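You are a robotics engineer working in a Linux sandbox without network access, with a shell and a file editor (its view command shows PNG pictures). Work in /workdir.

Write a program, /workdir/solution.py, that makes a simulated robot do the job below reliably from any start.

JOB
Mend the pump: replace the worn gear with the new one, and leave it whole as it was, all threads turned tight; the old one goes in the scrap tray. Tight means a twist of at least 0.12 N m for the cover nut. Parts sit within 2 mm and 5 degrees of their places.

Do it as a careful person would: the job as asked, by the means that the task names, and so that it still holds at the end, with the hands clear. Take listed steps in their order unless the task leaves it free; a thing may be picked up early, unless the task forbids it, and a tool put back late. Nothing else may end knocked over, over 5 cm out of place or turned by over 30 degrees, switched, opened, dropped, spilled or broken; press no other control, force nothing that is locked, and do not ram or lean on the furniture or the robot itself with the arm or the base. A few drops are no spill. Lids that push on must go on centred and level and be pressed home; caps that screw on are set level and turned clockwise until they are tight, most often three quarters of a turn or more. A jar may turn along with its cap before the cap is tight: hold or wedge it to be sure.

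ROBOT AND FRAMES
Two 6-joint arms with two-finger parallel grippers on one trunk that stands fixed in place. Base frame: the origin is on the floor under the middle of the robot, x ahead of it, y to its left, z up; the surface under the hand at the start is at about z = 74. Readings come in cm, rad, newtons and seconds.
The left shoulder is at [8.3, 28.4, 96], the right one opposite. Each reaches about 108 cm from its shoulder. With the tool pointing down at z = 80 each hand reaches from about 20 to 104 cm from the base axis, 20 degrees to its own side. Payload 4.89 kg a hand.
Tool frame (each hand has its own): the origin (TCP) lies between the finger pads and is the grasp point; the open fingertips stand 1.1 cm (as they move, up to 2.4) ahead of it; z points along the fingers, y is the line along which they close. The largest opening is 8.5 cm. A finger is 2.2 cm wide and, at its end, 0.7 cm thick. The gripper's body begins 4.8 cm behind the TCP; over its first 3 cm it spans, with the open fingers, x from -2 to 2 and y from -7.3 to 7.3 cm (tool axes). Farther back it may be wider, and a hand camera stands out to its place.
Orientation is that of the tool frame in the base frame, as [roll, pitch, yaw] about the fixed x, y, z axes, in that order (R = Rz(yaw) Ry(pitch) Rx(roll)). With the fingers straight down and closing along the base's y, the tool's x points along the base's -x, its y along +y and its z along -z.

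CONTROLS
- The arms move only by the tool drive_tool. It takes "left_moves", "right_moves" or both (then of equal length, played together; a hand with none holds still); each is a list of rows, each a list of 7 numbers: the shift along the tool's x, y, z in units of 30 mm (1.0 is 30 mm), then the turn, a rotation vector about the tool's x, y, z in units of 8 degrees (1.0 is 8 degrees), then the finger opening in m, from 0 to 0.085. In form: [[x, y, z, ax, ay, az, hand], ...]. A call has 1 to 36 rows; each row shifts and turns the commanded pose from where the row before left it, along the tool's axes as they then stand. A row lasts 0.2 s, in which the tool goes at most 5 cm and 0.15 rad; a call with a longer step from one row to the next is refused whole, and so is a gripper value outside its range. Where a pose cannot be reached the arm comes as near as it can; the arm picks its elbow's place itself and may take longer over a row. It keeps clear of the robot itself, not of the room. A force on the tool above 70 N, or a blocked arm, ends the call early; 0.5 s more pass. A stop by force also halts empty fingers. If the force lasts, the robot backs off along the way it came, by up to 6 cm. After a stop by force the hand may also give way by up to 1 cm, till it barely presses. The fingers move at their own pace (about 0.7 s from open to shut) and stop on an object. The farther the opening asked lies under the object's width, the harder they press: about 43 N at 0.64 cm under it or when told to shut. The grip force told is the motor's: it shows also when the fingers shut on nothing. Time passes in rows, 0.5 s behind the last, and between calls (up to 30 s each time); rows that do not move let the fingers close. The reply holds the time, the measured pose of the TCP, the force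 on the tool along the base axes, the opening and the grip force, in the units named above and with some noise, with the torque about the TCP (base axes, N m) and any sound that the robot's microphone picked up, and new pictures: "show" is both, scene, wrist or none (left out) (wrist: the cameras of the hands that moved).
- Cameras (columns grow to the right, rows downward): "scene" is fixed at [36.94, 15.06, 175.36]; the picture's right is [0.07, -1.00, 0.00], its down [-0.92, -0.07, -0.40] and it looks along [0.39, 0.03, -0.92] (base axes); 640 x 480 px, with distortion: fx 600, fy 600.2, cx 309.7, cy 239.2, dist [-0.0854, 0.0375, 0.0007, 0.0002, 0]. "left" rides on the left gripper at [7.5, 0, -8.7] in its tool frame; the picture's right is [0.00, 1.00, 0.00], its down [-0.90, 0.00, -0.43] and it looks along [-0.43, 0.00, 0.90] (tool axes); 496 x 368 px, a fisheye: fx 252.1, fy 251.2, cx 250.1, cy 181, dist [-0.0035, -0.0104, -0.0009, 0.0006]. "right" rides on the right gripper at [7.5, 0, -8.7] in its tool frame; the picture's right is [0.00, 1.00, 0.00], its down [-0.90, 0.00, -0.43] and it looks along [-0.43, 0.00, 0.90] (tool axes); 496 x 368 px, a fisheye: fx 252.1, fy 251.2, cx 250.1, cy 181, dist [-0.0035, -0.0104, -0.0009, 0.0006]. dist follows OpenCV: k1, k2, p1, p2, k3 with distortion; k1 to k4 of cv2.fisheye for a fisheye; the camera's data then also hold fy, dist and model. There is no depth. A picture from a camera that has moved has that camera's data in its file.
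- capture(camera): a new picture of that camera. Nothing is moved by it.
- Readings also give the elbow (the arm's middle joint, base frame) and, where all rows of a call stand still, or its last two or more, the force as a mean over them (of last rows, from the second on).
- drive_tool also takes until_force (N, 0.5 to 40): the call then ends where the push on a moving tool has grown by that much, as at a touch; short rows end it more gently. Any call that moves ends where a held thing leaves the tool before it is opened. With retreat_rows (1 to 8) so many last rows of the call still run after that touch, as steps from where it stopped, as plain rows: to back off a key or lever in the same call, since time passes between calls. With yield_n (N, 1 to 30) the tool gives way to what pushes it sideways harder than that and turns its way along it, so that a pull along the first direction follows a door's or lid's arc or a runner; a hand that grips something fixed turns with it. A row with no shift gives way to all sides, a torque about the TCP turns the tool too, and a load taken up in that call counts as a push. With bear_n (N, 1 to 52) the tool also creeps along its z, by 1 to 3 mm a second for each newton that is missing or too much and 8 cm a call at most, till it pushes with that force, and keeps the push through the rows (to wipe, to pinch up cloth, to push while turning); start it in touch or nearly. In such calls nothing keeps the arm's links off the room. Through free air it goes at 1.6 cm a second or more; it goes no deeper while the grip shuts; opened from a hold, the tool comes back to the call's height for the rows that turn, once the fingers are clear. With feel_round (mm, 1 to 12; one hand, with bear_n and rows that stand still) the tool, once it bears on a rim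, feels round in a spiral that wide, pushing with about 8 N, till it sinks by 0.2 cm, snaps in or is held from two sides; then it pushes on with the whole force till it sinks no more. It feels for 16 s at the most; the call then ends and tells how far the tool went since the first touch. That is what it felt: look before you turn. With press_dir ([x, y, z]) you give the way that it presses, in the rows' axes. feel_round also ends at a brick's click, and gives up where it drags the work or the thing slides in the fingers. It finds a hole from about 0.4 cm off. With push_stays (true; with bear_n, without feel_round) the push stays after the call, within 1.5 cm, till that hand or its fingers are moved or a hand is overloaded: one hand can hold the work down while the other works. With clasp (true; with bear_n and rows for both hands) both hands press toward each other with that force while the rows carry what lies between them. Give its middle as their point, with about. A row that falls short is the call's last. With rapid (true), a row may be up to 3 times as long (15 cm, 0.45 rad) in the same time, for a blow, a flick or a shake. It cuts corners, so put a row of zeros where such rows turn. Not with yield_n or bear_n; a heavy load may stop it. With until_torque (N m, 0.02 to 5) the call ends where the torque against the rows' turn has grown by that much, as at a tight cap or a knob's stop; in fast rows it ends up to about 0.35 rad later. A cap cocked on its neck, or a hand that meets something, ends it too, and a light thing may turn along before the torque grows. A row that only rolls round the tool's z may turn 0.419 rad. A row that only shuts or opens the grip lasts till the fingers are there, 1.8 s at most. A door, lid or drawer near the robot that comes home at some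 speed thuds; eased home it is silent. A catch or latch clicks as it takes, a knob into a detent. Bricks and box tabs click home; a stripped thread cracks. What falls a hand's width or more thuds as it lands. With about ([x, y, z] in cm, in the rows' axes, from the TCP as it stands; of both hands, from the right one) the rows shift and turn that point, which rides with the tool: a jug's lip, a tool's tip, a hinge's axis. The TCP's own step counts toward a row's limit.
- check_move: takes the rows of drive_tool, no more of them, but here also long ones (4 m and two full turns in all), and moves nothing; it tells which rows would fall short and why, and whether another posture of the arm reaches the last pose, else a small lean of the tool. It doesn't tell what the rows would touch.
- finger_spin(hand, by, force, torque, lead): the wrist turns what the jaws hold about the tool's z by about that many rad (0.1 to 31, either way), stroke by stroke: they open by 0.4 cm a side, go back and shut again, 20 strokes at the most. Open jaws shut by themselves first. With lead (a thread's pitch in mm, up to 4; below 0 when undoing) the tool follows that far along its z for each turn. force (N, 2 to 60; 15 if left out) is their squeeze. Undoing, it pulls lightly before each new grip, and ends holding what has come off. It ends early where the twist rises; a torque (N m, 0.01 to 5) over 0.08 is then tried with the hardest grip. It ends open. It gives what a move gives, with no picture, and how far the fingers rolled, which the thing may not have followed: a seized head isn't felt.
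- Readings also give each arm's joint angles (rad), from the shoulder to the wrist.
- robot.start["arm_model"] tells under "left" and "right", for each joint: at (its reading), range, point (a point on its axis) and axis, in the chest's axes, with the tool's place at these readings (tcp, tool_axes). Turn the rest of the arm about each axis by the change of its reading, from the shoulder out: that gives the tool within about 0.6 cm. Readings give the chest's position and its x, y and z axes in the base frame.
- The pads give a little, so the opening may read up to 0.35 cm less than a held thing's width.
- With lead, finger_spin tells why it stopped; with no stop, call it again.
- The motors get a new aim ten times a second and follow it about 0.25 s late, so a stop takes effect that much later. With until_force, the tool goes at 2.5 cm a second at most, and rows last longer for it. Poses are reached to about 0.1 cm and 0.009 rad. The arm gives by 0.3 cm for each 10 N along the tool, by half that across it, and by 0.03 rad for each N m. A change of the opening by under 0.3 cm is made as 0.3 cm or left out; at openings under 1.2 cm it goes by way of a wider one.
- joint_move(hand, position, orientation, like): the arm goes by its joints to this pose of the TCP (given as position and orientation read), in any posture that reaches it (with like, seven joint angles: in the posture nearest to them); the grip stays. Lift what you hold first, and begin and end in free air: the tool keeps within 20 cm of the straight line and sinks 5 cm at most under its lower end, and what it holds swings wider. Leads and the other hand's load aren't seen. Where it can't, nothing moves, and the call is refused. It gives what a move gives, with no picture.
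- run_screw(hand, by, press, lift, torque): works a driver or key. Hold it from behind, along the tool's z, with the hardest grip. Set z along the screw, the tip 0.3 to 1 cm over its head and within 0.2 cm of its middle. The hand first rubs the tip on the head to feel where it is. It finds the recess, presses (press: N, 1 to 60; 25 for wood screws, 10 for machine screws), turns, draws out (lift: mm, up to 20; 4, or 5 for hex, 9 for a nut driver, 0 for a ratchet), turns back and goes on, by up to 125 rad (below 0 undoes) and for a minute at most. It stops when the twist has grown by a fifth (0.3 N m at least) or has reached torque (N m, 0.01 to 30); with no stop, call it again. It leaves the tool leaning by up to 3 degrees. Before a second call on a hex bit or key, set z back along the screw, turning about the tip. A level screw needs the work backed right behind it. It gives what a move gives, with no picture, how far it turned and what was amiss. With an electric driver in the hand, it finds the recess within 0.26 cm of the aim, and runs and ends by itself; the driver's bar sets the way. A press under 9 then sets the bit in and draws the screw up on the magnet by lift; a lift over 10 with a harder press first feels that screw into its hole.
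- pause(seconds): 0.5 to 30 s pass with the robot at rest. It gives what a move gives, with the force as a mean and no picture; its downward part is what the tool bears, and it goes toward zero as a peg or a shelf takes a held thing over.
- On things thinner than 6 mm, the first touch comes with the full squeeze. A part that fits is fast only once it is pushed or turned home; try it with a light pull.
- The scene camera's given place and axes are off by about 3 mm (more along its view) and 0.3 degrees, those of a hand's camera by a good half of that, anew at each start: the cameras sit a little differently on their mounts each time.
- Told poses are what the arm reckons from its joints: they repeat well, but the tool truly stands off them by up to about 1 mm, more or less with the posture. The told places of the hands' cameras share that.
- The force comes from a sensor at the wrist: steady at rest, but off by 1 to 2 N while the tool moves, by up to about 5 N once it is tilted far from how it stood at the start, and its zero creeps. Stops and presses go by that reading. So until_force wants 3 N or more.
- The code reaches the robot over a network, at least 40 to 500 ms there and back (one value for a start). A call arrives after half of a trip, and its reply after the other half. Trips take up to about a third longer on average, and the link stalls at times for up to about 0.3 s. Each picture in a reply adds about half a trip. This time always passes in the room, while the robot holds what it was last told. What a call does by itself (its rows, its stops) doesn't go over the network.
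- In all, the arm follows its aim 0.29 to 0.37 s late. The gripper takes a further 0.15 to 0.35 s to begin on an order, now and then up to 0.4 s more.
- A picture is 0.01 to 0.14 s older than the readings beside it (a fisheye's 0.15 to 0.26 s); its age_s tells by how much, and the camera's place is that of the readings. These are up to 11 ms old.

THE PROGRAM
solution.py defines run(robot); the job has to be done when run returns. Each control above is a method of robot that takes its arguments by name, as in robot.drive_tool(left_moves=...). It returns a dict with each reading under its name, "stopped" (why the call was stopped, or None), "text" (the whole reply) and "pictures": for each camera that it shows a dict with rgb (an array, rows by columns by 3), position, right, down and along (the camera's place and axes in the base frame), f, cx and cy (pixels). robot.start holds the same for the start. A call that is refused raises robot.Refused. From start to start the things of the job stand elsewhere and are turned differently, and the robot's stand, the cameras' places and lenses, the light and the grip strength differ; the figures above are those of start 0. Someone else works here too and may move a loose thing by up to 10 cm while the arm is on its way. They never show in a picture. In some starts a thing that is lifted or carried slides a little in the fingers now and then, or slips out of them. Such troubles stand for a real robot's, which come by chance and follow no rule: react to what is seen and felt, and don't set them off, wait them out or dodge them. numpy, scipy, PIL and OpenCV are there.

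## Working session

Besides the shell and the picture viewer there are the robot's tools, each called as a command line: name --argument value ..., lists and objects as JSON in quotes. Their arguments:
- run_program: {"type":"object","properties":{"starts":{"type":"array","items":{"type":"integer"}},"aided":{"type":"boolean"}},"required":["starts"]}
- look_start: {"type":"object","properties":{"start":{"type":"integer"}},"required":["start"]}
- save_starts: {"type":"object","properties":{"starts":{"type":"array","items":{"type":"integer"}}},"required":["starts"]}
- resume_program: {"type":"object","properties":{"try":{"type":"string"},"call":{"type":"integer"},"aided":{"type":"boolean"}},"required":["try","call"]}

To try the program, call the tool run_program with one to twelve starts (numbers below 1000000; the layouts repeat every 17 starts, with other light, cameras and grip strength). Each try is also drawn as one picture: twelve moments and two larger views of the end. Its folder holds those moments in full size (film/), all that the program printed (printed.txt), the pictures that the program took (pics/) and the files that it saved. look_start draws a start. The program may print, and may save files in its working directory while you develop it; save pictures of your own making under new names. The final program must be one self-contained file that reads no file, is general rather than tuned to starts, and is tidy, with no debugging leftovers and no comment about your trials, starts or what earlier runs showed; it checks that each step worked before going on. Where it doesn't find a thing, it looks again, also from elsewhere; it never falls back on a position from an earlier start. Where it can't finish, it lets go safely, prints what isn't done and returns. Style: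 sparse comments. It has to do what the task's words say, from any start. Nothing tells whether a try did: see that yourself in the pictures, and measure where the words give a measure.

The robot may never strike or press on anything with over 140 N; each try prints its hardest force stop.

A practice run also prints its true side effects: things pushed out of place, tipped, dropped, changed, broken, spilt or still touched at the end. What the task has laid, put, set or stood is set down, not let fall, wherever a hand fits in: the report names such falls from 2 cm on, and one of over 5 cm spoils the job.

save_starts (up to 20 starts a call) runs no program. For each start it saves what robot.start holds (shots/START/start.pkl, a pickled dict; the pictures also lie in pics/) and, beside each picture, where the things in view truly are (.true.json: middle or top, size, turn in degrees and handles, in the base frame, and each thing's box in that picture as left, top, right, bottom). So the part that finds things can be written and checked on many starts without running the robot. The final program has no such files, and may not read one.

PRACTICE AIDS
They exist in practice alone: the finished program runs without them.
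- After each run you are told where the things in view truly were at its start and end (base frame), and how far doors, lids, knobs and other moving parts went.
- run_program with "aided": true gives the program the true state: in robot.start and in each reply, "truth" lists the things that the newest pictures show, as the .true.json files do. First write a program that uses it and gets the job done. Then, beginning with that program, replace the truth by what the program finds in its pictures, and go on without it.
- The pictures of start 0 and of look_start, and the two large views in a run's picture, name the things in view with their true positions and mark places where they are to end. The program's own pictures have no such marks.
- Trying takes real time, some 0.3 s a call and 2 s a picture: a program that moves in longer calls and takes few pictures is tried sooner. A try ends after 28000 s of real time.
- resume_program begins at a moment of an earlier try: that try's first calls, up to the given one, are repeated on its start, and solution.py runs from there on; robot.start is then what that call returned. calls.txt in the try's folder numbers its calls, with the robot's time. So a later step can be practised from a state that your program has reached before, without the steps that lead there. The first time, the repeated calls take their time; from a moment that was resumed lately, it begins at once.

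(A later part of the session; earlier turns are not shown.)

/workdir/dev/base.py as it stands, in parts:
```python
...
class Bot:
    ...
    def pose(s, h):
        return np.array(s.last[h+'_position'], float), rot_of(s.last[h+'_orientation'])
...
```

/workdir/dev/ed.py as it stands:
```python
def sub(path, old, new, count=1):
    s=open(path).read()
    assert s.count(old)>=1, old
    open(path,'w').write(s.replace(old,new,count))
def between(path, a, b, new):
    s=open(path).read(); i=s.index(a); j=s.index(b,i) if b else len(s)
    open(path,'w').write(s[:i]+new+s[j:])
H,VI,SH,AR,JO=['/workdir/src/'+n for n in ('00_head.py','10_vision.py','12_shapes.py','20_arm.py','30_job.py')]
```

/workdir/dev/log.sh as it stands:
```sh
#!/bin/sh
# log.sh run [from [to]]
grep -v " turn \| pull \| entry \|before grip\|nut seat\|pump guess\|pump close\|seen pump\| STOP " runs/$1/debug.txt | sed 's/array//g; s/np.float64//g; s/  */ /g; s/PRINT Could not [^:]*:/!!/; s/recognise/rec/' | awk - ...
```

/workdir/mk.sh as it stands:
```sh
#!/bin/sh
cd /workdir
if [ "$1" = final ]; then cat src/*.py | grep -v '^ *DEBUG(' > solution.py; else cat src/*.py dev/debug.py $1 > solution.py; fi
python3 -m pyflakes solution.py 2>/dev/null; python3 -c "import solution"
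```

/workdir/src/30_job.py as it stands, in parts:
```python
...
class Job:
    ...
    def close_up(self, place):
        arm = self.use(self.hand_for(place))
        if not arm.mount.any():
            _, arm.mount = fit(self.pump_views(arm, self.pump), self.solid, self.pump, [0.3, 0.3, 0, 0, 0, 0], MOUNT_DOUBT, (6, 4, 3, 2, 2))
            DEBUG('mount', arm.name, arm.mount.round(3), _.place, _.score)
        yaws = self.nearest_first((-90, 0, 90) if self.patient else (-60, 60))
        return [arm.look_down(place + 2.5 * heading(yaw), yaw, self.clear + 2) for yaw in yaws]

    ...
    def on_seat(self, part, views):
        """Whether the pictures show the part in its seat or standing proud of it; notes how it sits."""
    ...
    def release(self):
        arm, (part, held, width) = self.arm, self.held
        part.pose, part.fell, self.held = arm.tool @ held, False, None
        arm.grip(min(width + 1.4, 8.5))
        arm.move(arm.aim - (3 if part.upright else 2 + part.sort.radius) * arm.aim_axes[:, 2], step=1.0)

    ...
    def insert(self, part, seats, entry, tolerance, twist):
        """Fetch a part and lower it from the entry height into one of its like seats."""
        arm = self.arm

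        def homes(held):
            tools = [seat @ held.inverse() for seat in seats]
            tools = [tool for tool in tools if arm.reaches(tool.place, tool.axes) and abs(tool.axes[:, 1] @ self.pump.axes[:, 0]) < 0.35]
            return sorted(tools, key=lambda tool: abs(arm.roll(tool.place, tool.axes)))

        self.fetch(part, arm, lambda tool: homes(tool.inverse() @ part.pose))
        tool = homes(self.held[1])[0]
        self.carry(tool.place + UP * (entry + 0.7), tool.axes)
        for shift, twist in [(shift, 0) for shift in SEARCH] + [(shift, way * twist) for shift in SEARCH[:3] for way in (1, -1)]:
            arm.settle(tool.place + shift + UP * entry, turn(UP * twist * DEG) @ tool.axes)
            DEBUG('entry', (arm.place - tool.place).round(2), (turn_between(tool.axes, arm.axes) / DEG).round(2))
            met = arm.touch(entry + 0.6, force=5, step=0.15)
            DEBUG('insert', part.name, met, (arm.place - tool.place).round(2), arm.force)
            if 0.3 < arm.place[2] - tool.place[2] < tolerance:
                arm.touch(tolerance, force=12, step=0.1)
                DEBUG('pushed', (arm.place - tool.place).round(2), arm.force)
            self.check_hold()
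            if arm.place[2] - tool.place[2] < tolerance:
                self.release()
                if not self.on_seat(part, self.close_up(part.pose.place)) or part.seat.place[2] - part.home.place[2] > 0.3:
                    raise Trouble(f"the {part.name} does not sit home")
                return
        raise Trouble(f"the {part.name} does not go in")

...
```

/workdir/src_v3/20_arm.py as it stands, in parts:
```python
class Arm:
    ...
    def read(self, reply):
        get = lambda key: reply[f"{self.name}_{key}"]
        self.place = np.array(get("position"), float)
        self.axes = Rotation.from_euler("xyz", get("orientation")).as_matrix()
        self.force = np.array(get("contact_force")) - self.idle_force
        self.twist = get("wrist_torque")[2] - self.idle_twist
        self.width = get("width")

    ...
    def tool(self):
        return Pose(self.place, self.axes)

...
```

run_program --starts '[34,35,36,37,38,39]'

```text
start 34: the program ran to its end; ended at 645 s after 273 calls; force stops 0; side effects: none; picture: runs/031_start34/film.png
truly, at the start (base frame, cm): long drive gear middle [73.5, 26.8, 80.1], turned -90.0 degrees; new gear middle [83.6, 19.8, 77.1], turned -50.0 degrees; pump cover middle [73.5, 25.0, 81.2], turned -90.0 degrees; cover nut middle [73.5, 31.4, 81.7], turned -90.0 degrees; cover nut middle [73.5, 18.6, 81.7], turned -90.0 degrees; worn gear middle [73.5, 23.2, 79.1], turned -72.0 degrees; scrap tray top [73.5, -8.5, 74.4], turned -90.0 degrees; steel parts tray middle [74.0, 51.5, 74.7], turned -90.0 degrees; scrap tray middle [73.5, -8.5, 75.5], turned -90.0 degrees; wooden gear block middle [73.5, 6.0, 75.1], turned -90.0 degrees
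truly, at the end (base frame, cm): long drive gear middle [73.5, 26.8, 80.1], turned -90.0 degrees; new gear middle [73.5, 23.2, 79.1], turned -144.0 degrees; pump cover middle [73.5, 25.0, 81.2], turned -90.0 degrees; cover nut middle [73.5, 31.4, 81.7], turned 76.0 degrees; cover nut middle [73.5, 18.6, 81.7], turned 136.0 degrees; worn gear middle [73.7, -8.4, 77.5], turned -108.0 degrees; scrap tray top [73.5, -8.5, 74.4], turned -90.0 degrees
Could not take off the cover yet: the cover slipped out of the fingers.
The pump is mended.

start 35: the program ran to its end; ended at 668 s after 268 calls; force stops 0; side effects: none; picture: runs/031_start35/film.png
truly, at the start (base frame, cm): long drive gear middle [68.5, 31.8, 80.1], turned -90.0 degrees; new gear middle [80.9, 22.2, 77.1], turned 35.0 degrees; pump cover middle [68.5, 30.0, 81.2], turned -90.0 degrees; cover nut middle [68.5, 36.4, 81.7], turned -90.0 degrees; cover nut middle [68.5, 23.6, 81.7], turned -90.0 degrees; worn gear middle [68.5, 28.2, 79.1], turned -72.0 degrees; scrap tray top [68.5, -3.5, 74.4], turned -90.0 degrees; scrap tray middle [68.5, -3.5, 75.5], turned -90.0 degrees; wooden gear block middle [68.5, 11.0, 75.1], turned -90.0 degrees
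truly, at the end (base frame, cm): long drive gear middle [68.5, 31.8, 80.1], turned -90.0 degrees; new gear middle [68.5, 28.2, 79.1], turned -37.0 degrees; pump cover middle [68.5, 30.0, 81.2], turned -90.0 degrees; cover nut middle [68.5, 36.4, 81.7], turned 75.0 degrees; cover nut middle [68.5, 23.6, 81.7], turned 138.0 degrees; worn gear middle [68.4, -3.5, 77.5], turned -108.0 degrees; scrap tray top [68.5, -3.5, 74.4], turned -90.0 degrees
The pump is mended.

start 36: the program ran to its end; ended at 665 s after 270 calls; force stops 0; side effects: none; picture: runs/031_start36/film.png
truly, at the start (base frame, cm): long drive gear middle [73.5, -13.2, 80.1], turned -90.0 degrees; new gear middle [81.0, -14.7, 77.1], turned 57.0 degrees; pump cover middle [73.5, -15.0, 81.2], turned -90.0 degrees; cover nut middle [73.5, -8.6, 81.7], turned -90.0 degrees; cover nut middle [73.5, -21.4, 81.7], turned -90.0 degrees; worn gear middle [73.5, -16.8, 79.1], turned -72.0 degrees; scrap tray top [73.5, -48.5, 74.4], turned -90.0 degrees; wooden gear block middle [73.5, -34.0, 75.1], turned -90.0 degrees; scrap tray middle [73.5, -48.5, 75.5], turned -90.0 degrees; steel parts tray middle [74.0, 11.5, 74.7], turned -90.0 degrees
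truly, at the end (base frame, cm): long drive gear middle [73.5, -13.2, 80.1], turned -90.0 degrees; new gear middle [73.5, -16.8, 79.1], turned 144.0 degrees; pump cover middle [73.6, -15.0, 81.2], turned -90.0 degrees; cover nut middle [73.5, -8.6, 81.7], turned 76.0 degrees; cover nut middle [73.5, -21.4, 81.7], turned 139.0 degrees; worn gear middle [73.7, -48.4, 77.5], turned -107.0 degrees; scrap tray top [73.5, -48.5, 74.4], turned -90.0 degrees
The pump is mended.

start 37: the program ran to its end; ended at 706 s after 314 calls; force stops 0; side effects: none; picture: runs/031_start37/film.png
truly, at the start (base frame, cm): long drive gear middle [58.5, 21.8, 80.1], turned -90.0 degrees; new gear middle [43.5, 18.0, 77.1], turned 42.0 degrees; pump cover middle [58.5, 20.0, 81.2], turned -90.0 degrees; cover nut middle [58.5, 26.4, 81.7], turned -90.0 degrees; cover nut middle [58.5, 13.6, 81.7], turned -90.0 degrees; worn gear middle [58.5, 18.2, 79.1], turned -72.0 degrees; scrap tray top [58.5, -13.5, 74.4], turned -90.0 degrees; scrap tray middle [58.5, -13.5, 75.5], turned -90.0 degrees; wooden gear block middle [58.5, 1.0, 75.1], turned -90.0 degrees; steel parts tray middle [59.0, 46.5, 74.7], turned -90.0 degrees; leaflet middle [90.1, 30.1, 87.3], turned -69.0 degrees
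truly, at the end (base frame, cm): long drive gear middle [58.5, 21.8, 80.1], turned -90.0 degrees; new gear middle [58.5, 18.2, 79.1], turned 0.0 degrees; pump cover middle [58.5, 20.0, 81.2], turned -90.0 degrees; cover nut middle [58.5, 26.4, 81.7], turned 77.0 degrees; cover nut middle [58.5, 13.6, 81.7], turned 139.0 degrees; worn gear middle [58.5, -13.6, 77.5], turned -36.0 degrees; scrap tray top [58.5, -13.5, 74.4], turned -90.0 degrees; steel parts tray middle [59.0, 46.5, 74.7], turned -90.0 degrees; scrap tray middle [58.5, -13.5, 75.5], turned -90.0 degrees
Could not fit the new gear yet: the new gear slipped out of the fingers.
The pump is mended.

start 38: the program ran to its end; ended at 650 s after 307 calls; force stops 0; side effects: none; picture: runs/031_start38/film.png
truly, at the start (base frame, cm): long drive gear middle [88.5, -8.2, 80.1], turned -90.0 degrees; new gear middle [75.7, -10.3, 77.1], turned 150.0 degrees; pump cover middle [88.5, -10.0, 81.2], turned -90.0 degrees; cover nut middle [88.5, -3.6, 81.7], turned -90.0 degrees; cover nut middle [88.5, -16.4, 81.7], turned -90.0 degrees; worn gear middle [88.5, -11.8, 79.1], turned -72.0 degrees; scrap tray top [88.5, -43.5, 74.4], turned -90.0 degrees; steel parts tray middle [89.0, 16.5, 74.7], turned -90.0 degrees
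truly, at the end (base frame, cm): long drive gear middle [88.5, -8.2, 80.1], turned -90.0 degrees; new gear middle [88.5, -11.8, 79.1], turned -144.0 degrees; pump cover middle [88.6, -10.0, 81.2], turned -90.0 degrees; cover nut middle [88.5, -3.6, 81.7], turned 76.0 degrees; cover nut middle [88.5, -16.4, 81.7], turned 138.0 degrees; worn gear middle [88.3, -43.6, 77.5], turned -105.0 degrees; scrap tray top [88.5, -43.5, 74.4], turned -90.0 degrees
Could not put the worn gear in the scrap tray yet: the worn gear slipped out of the fingers.
Could not fit the cover yet: the cover does not sit home.
Could not tighten the first nut yet: the cover nut slipped out of the fingers.
The pump is mended.

start 39: the program ran to its end; ended at 697 s after 297 calls; force stops 0; side effects: none; picture: runs/031_start39/film.png
truly, at the start (base frame, cm): long drive gear middle [58.5, 21.8, 80.1], turned -90.0 degrees; new gear middle [45.4, 11.6, 76.2], turned 40.0 degrees; pump cover middle [58.5, 20.0, 81.2], turned -90.0 degrees; cover nut middle [58.5, 26.4, 81.7], turned -90.0 degrees; cover nut middle [58.5, 13.6, 81.7], turned -90.0 degrees; worn gear middle [58.5, 18.2, 79.1], turned -72.0 degrees; scrap tray top [58.5, -13.5, 74.4], turned -90.0 degrees; scrap tray middle [58.5, -13.5, 75.5], turned -90.0 degrees; wooden gear block middle [49.7, 1.6, 75.1], turned -83.0 degrees; steel parts tray middle [59.0, 46.5, 74.7], turned -90.0 degrees; leaflet middle [81.9, 26.7, 87.3], turned -84.0 degrees
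truly, at the end (base frame, cm): long drive gear middle [58.5, 21.8, 80.1], turned -90.0 degrees; new gear middle [58.5, 18.2, 79.1], turned -144.0 degrees; pump cover middle [58.6, 20.0, 81.2], turned -90.0 degrees; cover nut middle [58.5, 26.4, 81.7], turned 77.0 degrees; cover nut middle [58.5, 13.6, 81.7], turned -165.0 degrees; worn gear middle [58.6, -13.6, 77.5], turned -106.0 degrees; scrap tray top [58.5, -13.5, 74.4], turned -90.0 degrees; steel parts tray middle [59.0, 46.5, 74.7], turned -90.0 degrees; scrap tray middle [58.5, -13.5, 75.5], turned -90.0 degrees
The pump is mended.
```

```bash
cd /workdir; dev/log.sh 031_start38 230 560; grep "entry\|insert" runs/031_start38/debug.txt
```

```text
 235.6 set down True [0.04 0.03 0.02]
 238.3 STEP take off the cover
 249.9 gripped cover 2.68 [-0. -0.03 -0.01] [-0.1 -0.5 0.6] lean 0 pitch 0
 252.7 lay cover 0 [ 66.06 -31.44 74.03] 0 0 1.1
 260.2 set down True [-0.03 -0. 0.03]
 262.9 STEP put the worn gear in the scrap tray
 267.0 tray [ 88.56 -43.39]
 273.6 gripped worn gear 1.4 [-0.02 -0.04 -0.01] [-0.8 -1.7 0.7] lean 0 pitch 0
 275.6 SLIP worn gear [ 88.6 -11.75 81.77] [-1.8 -0.04 1.54]
 275.6 !! the worn gear slipped out of the fingers.
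 277.9 STEP put the worn gear in the scrap tray
 281.7 on seat worn gear 0.61 [0.04 0.05 0.34] 17.2
 285.8 tray [ 88.41 -43.69]
 292.7 gripped worn gear 1.4 [ 0.04 0.02 -0.03] [ 0.7 -0.9 0.7] lean 0 pitch 0
 299.5 red 0.8614540466392319
 305.1 set down True [0.01 0.08 0.8 ]
 312.8 rec worn gear [((0.43), ([ 88.33, -43.54, 77.22]), 0, 3.0)]
 316.4 tray [ 88.41 -43.39]
 316.4 STEP fit the new gear
 321.8 drive 0.3 0.5388386845588684 [ 1.89 -0.01 -1.5 ]
 325.6 rec new gear [((0.47), ([ 75.73, -10.28, 76.85]), 0, 6.2)]
 332.5 gripped new gear 1.4 [-0.01 0.03 0.01] [-0.1 -0.2 0.4] lean 0 pitch 0
 345.5 insert new gear True [-0.04 -0.05 0.14] [-0.2 0.2 -2.1]
 352.5 on seat new gear 0.66 [0.02 0. 0.09] 17.6
 352.5 STEP fit the cover
 357.5 rec cover [((0.67), ([ 65.93, -31.54, 74.06]), 0, 89.9)]
 365.7 gripped cover 2.68 [0.03 0. 0.05] [0.1 0.7 0.5] lean 0 pitch 0
 379.9 insert cover True [-0. -0.06 0.03] [-0.3 0. -1.7]
 386.8 on seat cover 0.79 [0. 0.02 0.32] 0.2
 386.8 !! the cover does not sit home.
 388.7 STEP fit the cover
 394.5 gripped cover 2.68 [ 0.03 0.02 -0.05] [-1.2 0. 0.4] lean 0 pitch 0
 407.5 insert cover True [-0. -0.03 0.32] [-0.8 0.1 -1.6]
 409.7 pushed [-0. -0.03 0.32] [-0.9 0. 1. ]
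 416.9 on seat cover 0.82 [-0.02 -0.03 0.05] 0.0
 416.9 STEP tighten the first nut
 421.0 rec cover nut [((0.56), ([73.6 , 1.59, 74.63]), 0, 41.3)]
 427.4 gripped cover nut 1.68 [ 0.02 -0.05 0.03] [-0.4 0.5 0.7] lean 0 pitch 0
 430.0 SLIP cover nut [73.59 1.57 85.8 ] [11.52 14.97 5.58]
 430.0 !! the cover nut slipped out of the fingers.
 431.9 STEP tighten the first nut
 436.0 rec cover nut [((0.56), ([73.71, 1.57, 74.61]), 0, 52.1)]
 442.6 gripped cover nut 1.72 [-0.04 0.02 -0.03] [-0.6 0.1 1. ] lean 0 pitch 0
 452.0 nut on stud True [-0.09 -0.06 0.15]
 535.9 STEP tighten the second nut
 540.4 rec cover nut [((0.61), ([ 73.56, -20.83, 74.6 ]), 0, 33.9)]
 546.8 gripped cover nut 1.72 [ 0.02 -0. 0. ] [-0.6 0.1 0.4] lean 0 pitch 0
 556.5 nut on stud True [-0.06 -0.07 0.18]
 338.9 entry [-0.03  0.07  4.17] [-0.17 -0.   -0.08]
 345.5 insert new gear True [-0.04 -0.05  0.14] [-0.2  0.2 -2.1]
 372.3 entry [-0.   -0.04  4.79] [ 0.11  0.   -0.32]
 379.9 insert cover True [-0.   -0.06  0.03] [-0.3  0.  -1.7]
 400.4 entry [0.06 0.01 4.83] [-0.06  0.12  0.16]
 407.5 insert cover True [-0.   -0.03  0.32] [-0.8  0.1 -1.6]
```

```bash
cd /workdir && python3 - <<'EOF'
exec(open('/workdir/dev/ed.py').read())
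sub(JO,'''            if arm.place[2] - tool.place[2] < tolerance:
                self.release()
                if not self.on_seat(part, self.close_up(part.pose.place)) or part.seat.place[2] - part.home.place[2] > 0.3:
''','''            proud = arm.place[2] - tool.place[2]
            if proud < tolerance:
                self.release()
                seated = self.on_seat(part, self.close_up(part.pose.place))
                if not seated or part.seat.place[2] - part.home.place[2] > (0.55 if proud < 0.2 else 0.3):
''')
EOF
./mk.sh; mkdir -p src_v4 && cp src/*.py src_v4/; grep -h "on seat" runs/031_*/debug.txt | awk '{print $4,$5,$6,$7,$8,$9,$10,$11}'
```

```text
new gear 0.68 [-0. 0.02 0. ] 18.6
cover 0.79 [-0.01 0.03 0.02] 0.3  
new gear 0.7 [-0.02 0. -0.04] 17.2 
cover 0.81 [ 0.03 -0.04 -0.01] 0.1 
new gear 0.69 [-0. 0.03 0. ] 17.6
cover 0.82 [ 0.03 -0.06 -0. ] -0.0
new gear 0.69 [ 0.02 -0. 0.12] 17.8
cover 0.79 [-0.09 -0.01 0.11] 0.0  
worn gear 0.61 [0.04 0.05 0.34] 17.2 
new gear 0.66 [0.02 0. 0.09] 17.6 
cover 0.79 [0. 0.02 0.32] 0.2  
cover 0.82 [-0.02 -0.03 0.05] 0.0  
new gear 0.67 [ 0.03 -0. -0.01] 18.3
cover 0.85 [ 0.02 -0.06 0.01] -0.1 
```

run_program --starts '[40,41,42,43,45,49,50]'

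```text
start 40: the program ran to its end; ended at 640 s after 264 calls; force stops 0; side effects: none; picture: runs/032_start40/film.png
truly, at the start (base frame, cm): long drive gear middle [78.5, 1.8, 80.1], turned -90.0 degrees; new gear middle [74.0, -11.9, 77.1], turned 48.0 degrees; pump cover middle [78.5, 0.0, 81.2], turned -90.0 degrees; cover nut middle [78.5, 6.4, 81.7], turned -90.0 degrees; cover nut middle [78.5, -6.4, 81.7], turned -90.0 degrees; worn gear middle [78.5, -1.8, 79.1], turned -72.0 degrees; scrap tray top [78.5, -33.5, 74.4], turned -90.0 degrees; scrap tray middle [78.5, -33.5, 75.5], turned -90.0 degrees; wooden gear block middle [78.5, -19.0, 75.1], turned -90.0 degrees; steel parts tray middle [79.0, 26.5, 74.7], turned -90.0 degrees
truly, at the end (base frame, cm): long drive gear middle [78.5, 1.8, 80.1], turned -90.0 degrees; new gear middle [78.5, -1.8, 79.1], turned 144.0 degrees; pump cover middle [78.6, 0.0, 81.2], turned -90.0 degrees; cover nut middle [78.5, 6.4, 81.7], turned -164.0 degrees; cover nut middle [78.5, -6.4, 81.7], turned 17.0 degrees; worn gear middle [78.3, -33.6, 77.5], turned -108.0 degrees; scrap tray top [78.5, -33.5, 74.4], turned -90.0 degrees
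Could not take off the first nut yet: the cover nut slipped out of the fingers.
The pump is mended.

start 41: the program ran to its end; ended at 630 s after 263 calls; force stops 0; side effects: none; picture: runs/032_start41/film.png
truly, at the start (base frame, cm): long drive gear middle [78.5, -18.2, 80.1], turned -90.0 degrees; new gear middle [89.8, -11.4, 77.1], turned 52.0 degrees; pump cover middle [78.5, -20.0, 81.2], turned -90.0 degrees; cover nut middle [78.5, -13.6, 81.7], turned -90.0 degrees; cover nut middle [78.5, -26.4, 81.7], turned -90.0 degrees; worn gear middle [78.5, -21.8, 79.1], turned -72.0 degrees; scrap tray top [78.5, -53.5, 74.4], turned -90.0 degrees; scrap tray middle [78.5, -53.5, 75.5], turned -90.0 degrees; wooden gear block middle [78.5, -39.0, 75.1], turned -90.0 degrees; steel parts tray middle [79.0, 6.5, 74.7], turned -90.0 degrees
truly, at the end (base frame, cm): long drive gear middle [78.5, -18.2, 80.1], turned -90.0 degrees; new gear middle [78.5, -21.8, 79.1], turned 143.0 degrees; pump cover middle [78.6, -20.0, 81.2], turned -90.0 degrees; cover nut middle [78.5, -13.6, 81.7], turned 76.0 degrees; cover nut middle [78.5, -26.4, 81.7], turned 77.0 degrees; worn gear middle [78.4, -53.6, 77.5], turned -36.0 degrees; scrap tray top [78.5, -53.5, 74.4], turned -90.0 degrees
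The pump is mended.

start 42: the program ran to its end; ended at 934 s after 387 calls; force stops 0; side effects: none; picture: runs/032_start42/film.png
truly, at the start (base frame, cm): long drive gear middle [63.5, 26.8, 80.1], turned -90.0 degrees; new gear middle [49.9, 10.6, 77.1], turned 54.0 degrees; pump cover middle [63.5, 25.0, 81.2], turned -90.0 degrees; cover nut middle [63.5, 31.4, 81.7], turned -90.0 degrees; cover nut middle [63.5, 18.6, 81.7], turned -90.0 degrees; worn gear middle [63.5, 23.2, 79.1], turned -72.0 degrees; scrap tray top [63.5, -8.5, 74.4], turned -90.0 degrees; scrap tray middle [63.5, -8.5, 75.5], turned -90.0 degrees; steel parts tray middle [64.0, 51.5, 74.7], turned -90.0 degrees; wooden gear block middle [63.5, 6.0, 75.1], turned -90.0 degrees
truly, at the end (base frame, cm): long drive gear middle [63.5, 26.8, 80.1], turned -90.0 degrees; new gear middle [63.5, 23.2, 79.1], turned 73.0 degrees; pump cover middle [63.5, 25.0, 81.2], turned -90.0 degrees; cover nut middle [63.5, 31.4, 81.7], turned 76.0 degrees; cover nut middle [63.5, 18.6, 81.7], turned 76.0 degrees; worn gear middle [63.5, -8.8, 77.5], turned -32.0 degrees; scrap tray top [63.5, -8.5, 74.4], turned -90.0 degrees; steel parts tray middle [64.0, 51.5, 74.7], turned -90.0 degrees
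Could not fit the new gear yet: the new gear slipped out of the fingers.
Could not fit the new gear yet: the new gear slipped out of the fingers.
The pump is mended.

start 43: the program ran to its end; ended at 877 s after 324 calls; force stops 0; side effects: none; picture: runs/032_start43/film.png
truly, at the start (base frame, cm): long drive gear middle [58.5, 21.8, 80.1], turned -90.0 degrees; new gear middle [43.4, 0.0, 77.1], turned -119.0 degrees; pump cover middle [58.5, 20.0, 81.2], turned -90.0 degrees; cover nut middle [58.5, 26.4, 81.7], turned -90.0 degrees; cover nut middle [58.5, 13.6, 81.7], turned -90.0 degrees; worn gear middle [58.5, 18.2, 79.1], turned -72.0 degrees; scrap tray top [58.5, -13.5, 74.4], turned -90.0 degrees; wooden gear block middle [58.5, 1.0, 75.1], turned -90.0 degrees; scrap tray middle [58.5, -13.5, 75.5], turned -90.0 degrees; steel parts tray middle [59.0, 46.5, 74.7], turned -90.0 degrees
truly, at the end (base frame, cm): long drive gear middle [58.5, 21.8, 80.1], turned -90.0 degrees; new gear middle [58.5, 18.2, 79.1], turned 144.0 degrees; pump cover middle [58.5, 20.0, 81.2], turned -90.0 degrees; cover nut middle [58.5, 26.4, 81.7], turned 55.0 degrees; cover nut middle [58.5, 13.6, 81.7], turned 136.0 degrees; worn gear middle [58.5, -13.7, 77.5], turned -36.0 degrees; scrap tray top [58.5, -13.5, 74.4], turned -90.0 degrees; steel parts tray middle [59.0, 46.5, 74.7], turned -90.0 degrees; scrap tray middle [58.5, -13.5, 75.5], turned -90.0 degrees
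Could not take off the first nut yet: the cover nut slipped out of the fingers.
Could not fit the new gear yet: something is in the way at the new gear.
The pump is mended.

start 45: the program ran to its end; ended at 668 s after 282 calls; force stops 0; side effects: none; picture: runs/032_start45/film.png
truly, at the start (base frame, cm): long drive gear middle [68.5, 1.8, 80.1], turned -90.0 degrees; new gear middle [61.6, -3.8, 77.1], turned -14.0 degrees; pump cover middle [68.5, 0.0, 81.2], turned -90.0 degrees; cover nut middle [68.5, 6.4, 81.7], turned -90.0 degrees; cover nut middle [68.5, -6.4, 81.7], turned -90.0 degrees; worn gear middle [68.5, -1.8, 79.1], turned -72.0 degrees; scrap tray top [68.5, -33.5, 74.4], turned -90.0 degrees; scrap tray middle [68.5, -33.5, 75.5], turned -90.0 degrees; wooden gear block middle [68.5, -19.0, 75.1], turned -90.0 degrees; steel parts tray middle [69.0, 26.5, 74.7], turned -90.0 degrees
truly, at the end (base frame, cm): long drive gear middle [68.5, 1.8, 80.1], turned -90.0 degrees; new gear middle [68.5, -1.8, 79.1], turned -109.0 degrees; pump cover middle [68.5, 0.0, 81.2], turned -90.0 degrees; cover nut middle [68.5, 6.4, 81.7], turned 135.0 degrees; cover nut middle [68.5, -6.4, 81.7], turned 136.0 degrees; worn gear middle [68.2, -33.3, 77.5], turned -108.0 degrees; scrap tray top [68.5, -33.5, 74.4], turned -90.0 degrees; scrap tray middle [68.5, -33.5, 75.5], turned -90.0 degrees; steel parts tray middle [69.0, 26.5, 74.7], turned -90.0 degrees
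The pump is mended.

start 49: the program ran to its end; ended at 716 s after 295 calls; force stops 0; side effects: none; picture: runs/032_start49/film.png
truly, at the start (base frame, cm): long drive gear middle [83.5, 16.8, 80.1], turned -90.0 degrees; new gear middle [76.3, 9.6, 77.1], turned -1.0 degrees; pump cover middle [83.5, 15.0, 81.2], turned -90.0 degrees; cover nut middle [83.5, 21.4, 81.7], turned -90.0 degrees; cover nut middle [83.5, 8.6, 81.7], turned -90.0 degrees; worn gear middle [83.5, 13.2, 79.1], turned -72.0 degrees; scrap tray top [83.5, -18.5, 74.4], turned -90.0 degrees; wooden gear block middle [83.5, -4.0, 75.1], turned -90.0 degrees; scrap tray middle [83.5, -18.5, 75.5], turned -90.0 degrees; steel parts tray middle [84.0, 41.5, 74.7], turned -90.0 degrees
truly, at the end (base frame, cm): long drive gear middle [83.5, 16.8, 80.1], turned -90.0 degrees; new gear middle [83.5, 13.2, 79.1], turned -71.0 degrees; pump cover middle [83.5, 15.0, 81.2], turned -90.0 degrees; cover nut middle [83.5, 21.4, 81.7], turned 76.0 degrees; cover nut middle [83.5, 8.6, 81.7], turned -165.0 degrees; worn gear middle [83.4, -18.6, 77.5], turned -72.0 degrees; scrap tray top [83.5, -18.5, 74.4], turned -90.0 degrees
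The pump is mended.

start 50: the program ran to its end; ended at 831 s after 356 calls; force stops 0; side effects: none; picture: runs/032_start50/film.png
truly, at the start (base frame, cm): long drive gear middle [83.5, 1.8, 80.1], turned -90.0 degrees; new gear middle [95.2, 13.8, 76.2], turned -29.0 degrees; pump cover middle [83.5, 0.0, 81.2], turned -90.0 degrees; cover nut middle [83.5, 6.4, 81.7], turned -90.0 degrees; cover nut middle [83.5, -6.4, 81.7], turned -90.0 degrees; worn gear middle [83.5, -1.8, 79.1], turned -72.0 degrees; scrap tray top [83.5, -33.5, 74.4], turned -90.0 degrees; steel parts tray middle [84.0, 26.5, 74.7], turned -90.0 degrees; wooden gear block middle [83.5, -19.0, 75.1], turned -90.0 degrees
truly, at the end (base frame, cm): long drive gear middle [83.5, 1.8, 80.1], turned -90.0 degrees; new gear middle [83.5, -1.8, 79.1], turned -72.0 degrees; pump cover middle [83.6, 0.0, 81.2], turned -90.0 degrees; cover nut middle [83.5, 6.4, 81.7], turned 76.0 degrees; cover nut middle [83.5, -6.4, 81.7], turned 138.0 degrees; worn gear middle [83.3, -33.5, 77.5], turned -108.0 degrees; scrap tray top [83.5, -33.5, 74.4], turned -90.0 degrees
The pump is mended.
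```

```bash
cd /workdir; dev/log.sh 032_start43 | head -70; grep " turn " runs/032_start43/debug.txt | awk '$1>600' | tail -48 | cut -c1-100
```

```text
 0.0 STEP find the pump
 33.1 pump left [58.57 19.98 80.26] 90.14 0.768694281578064 [-0.04 0.13 -0.06 -0.01 0. 0. ]
 37.1 STEP find the new gear
 37.1 leads [(([88.5, 9.6]), 0.86), (([88.3, 5.1]), 0.77), (([65.5, 35.6]), 0.77), (([88.8, 15. ]), 0.76)]
 54.1 rec new gear [((0.23), ([88.76, 9.24, 76.63]), 110, -124.1)]
 75.0 rec new gear [((0.27), ([90.4 , 8.39, 76.75]), 62, 117.2)]
 75.0 STEP take off the first nut
 179.4 lay cover nut 0 [43.57 29.98 74.06] -165 0 0.1
 182.6 SLIP cover nut [43.61 29.97 85.89] [10.03 14.94 5.62]
 182.6 !! the cover nut slipped out of the fingers.
 185.1 STEP take off the first nut
 189.6 rec cover nut [((0.65), ([43.74, 29.98, 74.52]), 0, 44.0)]
 189.6 STEP take off the second nut
 273.1 lay cover nut 0 [43.57 13.48 74.06] -105 0 0.1
 280.6 set down True [-0.01 0.02 0.09]
 283.7 STEP take off the cover
 295.7 gripped cover 2.69 [-0.02 0. -0.05] [0. 0. 0.3] lean 0 pitch 0
 298.7 lay cover 0 [34.57 20.98 74.06] 0 0 1.1
 306.0 set down True [-0.03 0.15 0.02]
 309.1 STEP put the worn gear in the scrap tray
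 314.2 tray [ 58.57 -13.62]
 321.8 gripped worn gear 1.41 [ 0.03 -0.05 0.04] [0.9 0.6 0.4] lean 0 pitch 0
 328.9 red 0.8771566597653554
 335.9 set down True [ 0.01 -0.08 0.01]
 344.1 rec worn gear [((0.45), ([ 58.58, -13.71, 77.18]), 0, 0.4)]
 348.5 tray [ 58.57 -13.62]
 348.5 STEP fit the new gear
 354.6 drive -0.3 0.6839333772659302 [ 1.86 0.02 -1.5 ]
 360.3 rec new gear [((0.31), ([89.01, 9.94, 76.99]), 101, 41.8)]
 393.4 gripped new gear 5.63 [-0.07 -0.38 3.18] [-2.4 -0.3 1.6] lean 6 pitch 95
 395.4 !! something is in the way at the new gear.
 398.1 STEP fit the new gear
 403.2 drive 0.1 0.7141319513320923 [ 1.81 0.01 -1.5 ]
 408.9 rec new gear [((0.27), ([91.82, 8.6 , 77.06]), 65, 126.5)]
 434.8 changes [(([33.2, 19.9]), 101.1), (([42.4, 12.7]), 9.4), (([42.5, 29. ]), 8.5), (([ 58., -15.]), 92.7), (([60.3, 22.6]), 98.0), (([56.7, 66.5])
 441.8 rec new gear [(0.0, ([37.6 , 17.19, 78.34]), 90, -169.8)]
 470.9 rec new gear []
 497.9 rec new gear [(0.2, ([62.38, 22.8 , 79.03]), 76, -26.3)]
 535.3 leads [(([43.4, -0.1]), 1.35), (([92.3, 28. ]), 0.93), (([65.8, 35.5]), 0.82), (([51.9, 35.5]), 0.8)]
 551.4 rec new gear [((0.52), ([43.42, -0. , 76.77]), 0, 25.3)]
 559.6 gripped new gear 1.36 [ 0.02 -0.01 -0.05] [-0.4 -0.1 0.2] lean 0 pitch 0
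 570.7 insert new gear True [0.04 0.01 2.73] [-0.4 -0.3 -2.6]
 575.9 insert new gear True [0.15 0. 2.78] [-0.3 -0.1 -2.5]
 584.8 insert new gear True [-0.09 0.03 -0.02] [ 0.4 0.1 -2. ]
 592.6 on seat new gear 0.67 [ 0. 0.02 -0.03] 17.5
 592.6 STEP fit the cover
 598.0 rec cover [((0.91), ([34.61, 21.11, 74.02]), 0, 90.3)]
 607.4 gripped cover 2.69 [ 0.02 0.03 -0.02] [-2.7 0.4 6.5] lean 0 pitch 0
 616.8 insert cover True [0.04 0.01 3.68] [ 0.2 -0.1 -2.6]
 621.6 insert cover True [ 0.05 -0. 3.71] [ 0. -0.1 -2.1]
 631.5 insert cover True [-0.06 0.02 -0.07] [-0.4 -0.2 -1.7]
 639.4 on seat cover 0.84 [ 0.05 -0. 0.06] 0.1
 639.4 STEP tighten the first nut
 644.3 rec cover nut [((0.66), ([43.72, 29.97, 74.67]), 0, 40.3)]
 651.9 gripped cover nut 1.73 [ 0.01 -0.01 -0.06] [-0.3 -0.2 0. ] lean 0 pitch 0
 662.6 nut on stud True [-0.01 -0. 0.14]
 752.1 STEP tighten the second nut
 757.0 rec cover nut [((0.64), ([43.68, 13.49, 74.69]), 0, 10.7)]
 764.5 gripped cover nut 1.73 [ 0.06 0. -0.03] [-0.5 -0.6 0. ] lean 0 pitch 0
 775.3 nut on stud True [-0.05 0.02 0.23]
 863.3 STEP see the worn gear stay in the scrap tray
 868.6 rec worn gear [((0.48), ([ 58.6 , -13.74, 77.13]), 0, 0.3)]
 872.8 tray [ 58.87 -13.62]
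 877.2 PRINT The pump is mended.
 667.1 turn 1877 [58.46 26.42 84.56] [-2.   2.5  0.2] 0.0 1.68 
 680.8 turn 1578 [58.57 26.44 84.46] [2.4 1.5 0.1] 0.02 1.68 
 690.0 turn 1277 [58.56 26.43 84.27] [-0.6  0.3  0.1] 0.02 1.68 
 699.0 turn 978 [58.54 26.44 84.18] [-2.9  1.8  0.3] 0.0 1.68 
 708.3 turn 677 [58.62 26.46 84.07] [0.6 2.4 0. ] 0.02 1.68 
 719.0 turn 378 [58.56 26.45 83.88] [2.  1.4 0. ] 0.03 1.68 
 728.1 turn 78 [58.58 26.44 83.81] [0.7 3.8 0.3] 0.02 1.68 
 735.0 turn 40 [58.53 26.36 83.84] [-1.3 -0.5 -0.3] 0.0 1.68 
 744.6 turn -89 [58.46 26.44 83.78] [-1.4 -0.7 -0.3] -0.11 1.68 STOP
 745.6 turn -92 [58.46 26.44 83.78] [-0.3 -0.6 -0.7] 0.13 1.73 
 746.6 turn -93 [58.46 26.44 83.77] [ 0.  -0.8 -0.6] 0.14 1.73 
 747.6 turn -94 [58.46 26.44 83.77] [-0.3 -0.6 -0.7] 0.19 1.73 
 748.6 turn -95 [58.46 26.44 83.77] [-0.3 -0.8 -0.4] 0.12 1.73 
 749.7 turn -96 [58.46 26.44 83.77] [-1.  -0.8  0.1] 0.22 1.73 
 779.7 turn 1864 [58.48 13.64 84.71] [-3.4  0.4  0.9] 0.0 1.68 
 792.1 turn 1565 [58.61 13.62 84.46] [-0.2  2.9 -0.3] 0.02 1.73 
 802.0 turn 1265 [58.59 13.63 84.3 ] [-0.2 -0.7 -0.7] 0.0 1.68 
 812.2 turn 964 [58.58 13.65 84.18] [ 2.1  2.  -0.1] 0.0 1.68 
 822.7 turn 665 [58.58 13.65 84.06] [ 0.5 -0.2  0. ] 0.0 1.68 
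 832.2 turn 364 [58.59 13.63 84.02] [ 2.5  1.5 -0.1] 0.02 1.68 
 841.2 turn 64 [58.59 13.64 83.86] [3.2 1.8 0.6] 0.01 1.68 
 848.8 turn 40 [58.52 13.53 83.7 ] [ 0.  -0.4 -0.2] 0.02 1.68 
 852.7 turn -3 [58.47 13.58 83.68] [-0.5  0.   0.1] -0.07 1.68 STOP
 853.7 turn -6 [58.47 13.58 83.68] [-1.7  0.2  1.2] 0.12 1.68 
 854.7 turn -7 [58.47 13.58 83.68] [-0.4 -0.1  0.4] 0.13 1.68 
 855.8 turn -8 [58.46 13.58 83.68] [-0.5 -0.2  0.2] 0.11 1.73 
 856.8 turn -11 [58.46 13.58 83.68] [ 0.   0.3 -0.1] 0.17 1.73 
 857.8 turn -12 [58.46 13.58 83.68] [-1.2  0.6  1.2] 0.2 1.73 
 858.8 turn -13 [58.46 13.58 83.68] [-0.5  0.   0.1] 0.17 1.73 
 859.8 turn -14 [58.46 13.58 83.68] [ 0.3 -0.8 -0.1] 0.18 1.73 
 860.9 turn -15 [58.46 13.58 83.68] [-0.1 -0.4  0.1] 0.23 1.73 
```

```bash
cd /workdir && cat dev/t_a.py | head -50; ls runs/032_start43 | head -20
```

```text
exec(open('/workdir/dev/lib.py').read())
def mkjob(pump,cover):
    j=Job.__new__(Job); j.table=pump.place[2]-6.2; j.pump=pump; j.held=None; j.tray=None; j.patient=False
    j.nuts=[Part("cover nut", NUTS, [x, 0, 1.5], False,coloured=brassy) for x in (STUD, -STUD)]
    j.cover=Part("cover", COVERS, [0,0,0],cover); j.worn=Part("worn gear", GEARS, [-SHAFT, 0, -1.5],False,coloured=partial(has_hue,RUST))
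    j.new=Part("new gear", GEARS, [-SHAFT, 0, -1.5], False, partial(has_hue,STEEL)); j.parts=j.nuts+[j.cover,j.worn,j.new]
    class A: pump=None
    j.arm=A(); return j
if __name__=='__main__':
    import re
    DEBUG=lambda *a: print(*a)
    run='019_start8'; pump=Pose([63.45,24.95,80.2],turn(UP*90.14*DEG))
    names=sorted(glob.glob(f'/workdir/runs/{run}/snap_*'))
    T=[int(re.search(r'_t(\d+)',n).group(1)) for n in names]
    def pair(t):
        i=max(k for k,x in enumerate(T) if x<=t+0.6); return [S(run,i-1),S(run,i)]
    def rec(j,part,t,place):
        views=pair(t); place=np.array(place,float); t0=time.time()
        if part.sort.face: j.on_seat(part,views)
        part.recognise(views,place,j.levels(place),partial(j.unlikeliness,part))
        print('    t',t,round(time.time()-t0,1),[(x['centre'],x['tilt']) for x in views[1].truth if part.name==x['name']])
    j=mkjob(pump,True)
    for t in (123.2,147.1,332.3,355.1): rec(j,j.nuts[0],t,[61,31.7,75] if t<300 else [60.5,18.5,75])
    j=mkjob(pump,False)
    rec(j,j.worn,475.3,[63.4,22.3,80]); rec(j,j.new,588.1,[62.5,22.3,80]); rec(j,j.new,630.5,[63.3,23,80]); rec(j,j.new,661.1,[61.3,21.4,80])
    rec(j,j.cover,803.8,[42,44,74]); rec(j,j.cover,841.9,[63.2,24.7,80]);  rec(j,j.cover,867,[63.2,24.7,80]); rec(j,j.cover,823.7,[59.6,28.4,80])
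calls.txt
debug.txt
film
film.png
pics
printed.txt
scene_t37.pkl
scene_t435.pkl
snap_000_left_t15.pkl
snap_001_left_t16.pkl
snap_002_left_t18.pkl
snap_003_left_t20.pkl
snap_004_left_t22.pkl
snap_005_left_t25.pkl
snap_006_left_t52.pkl
snap_007_left_t54.pkl
snap_008_left_t72.pkl
snap_009_left_t75.pkl
snap_010_left_t97.pkl
snap_011_left_t187.pkl
```

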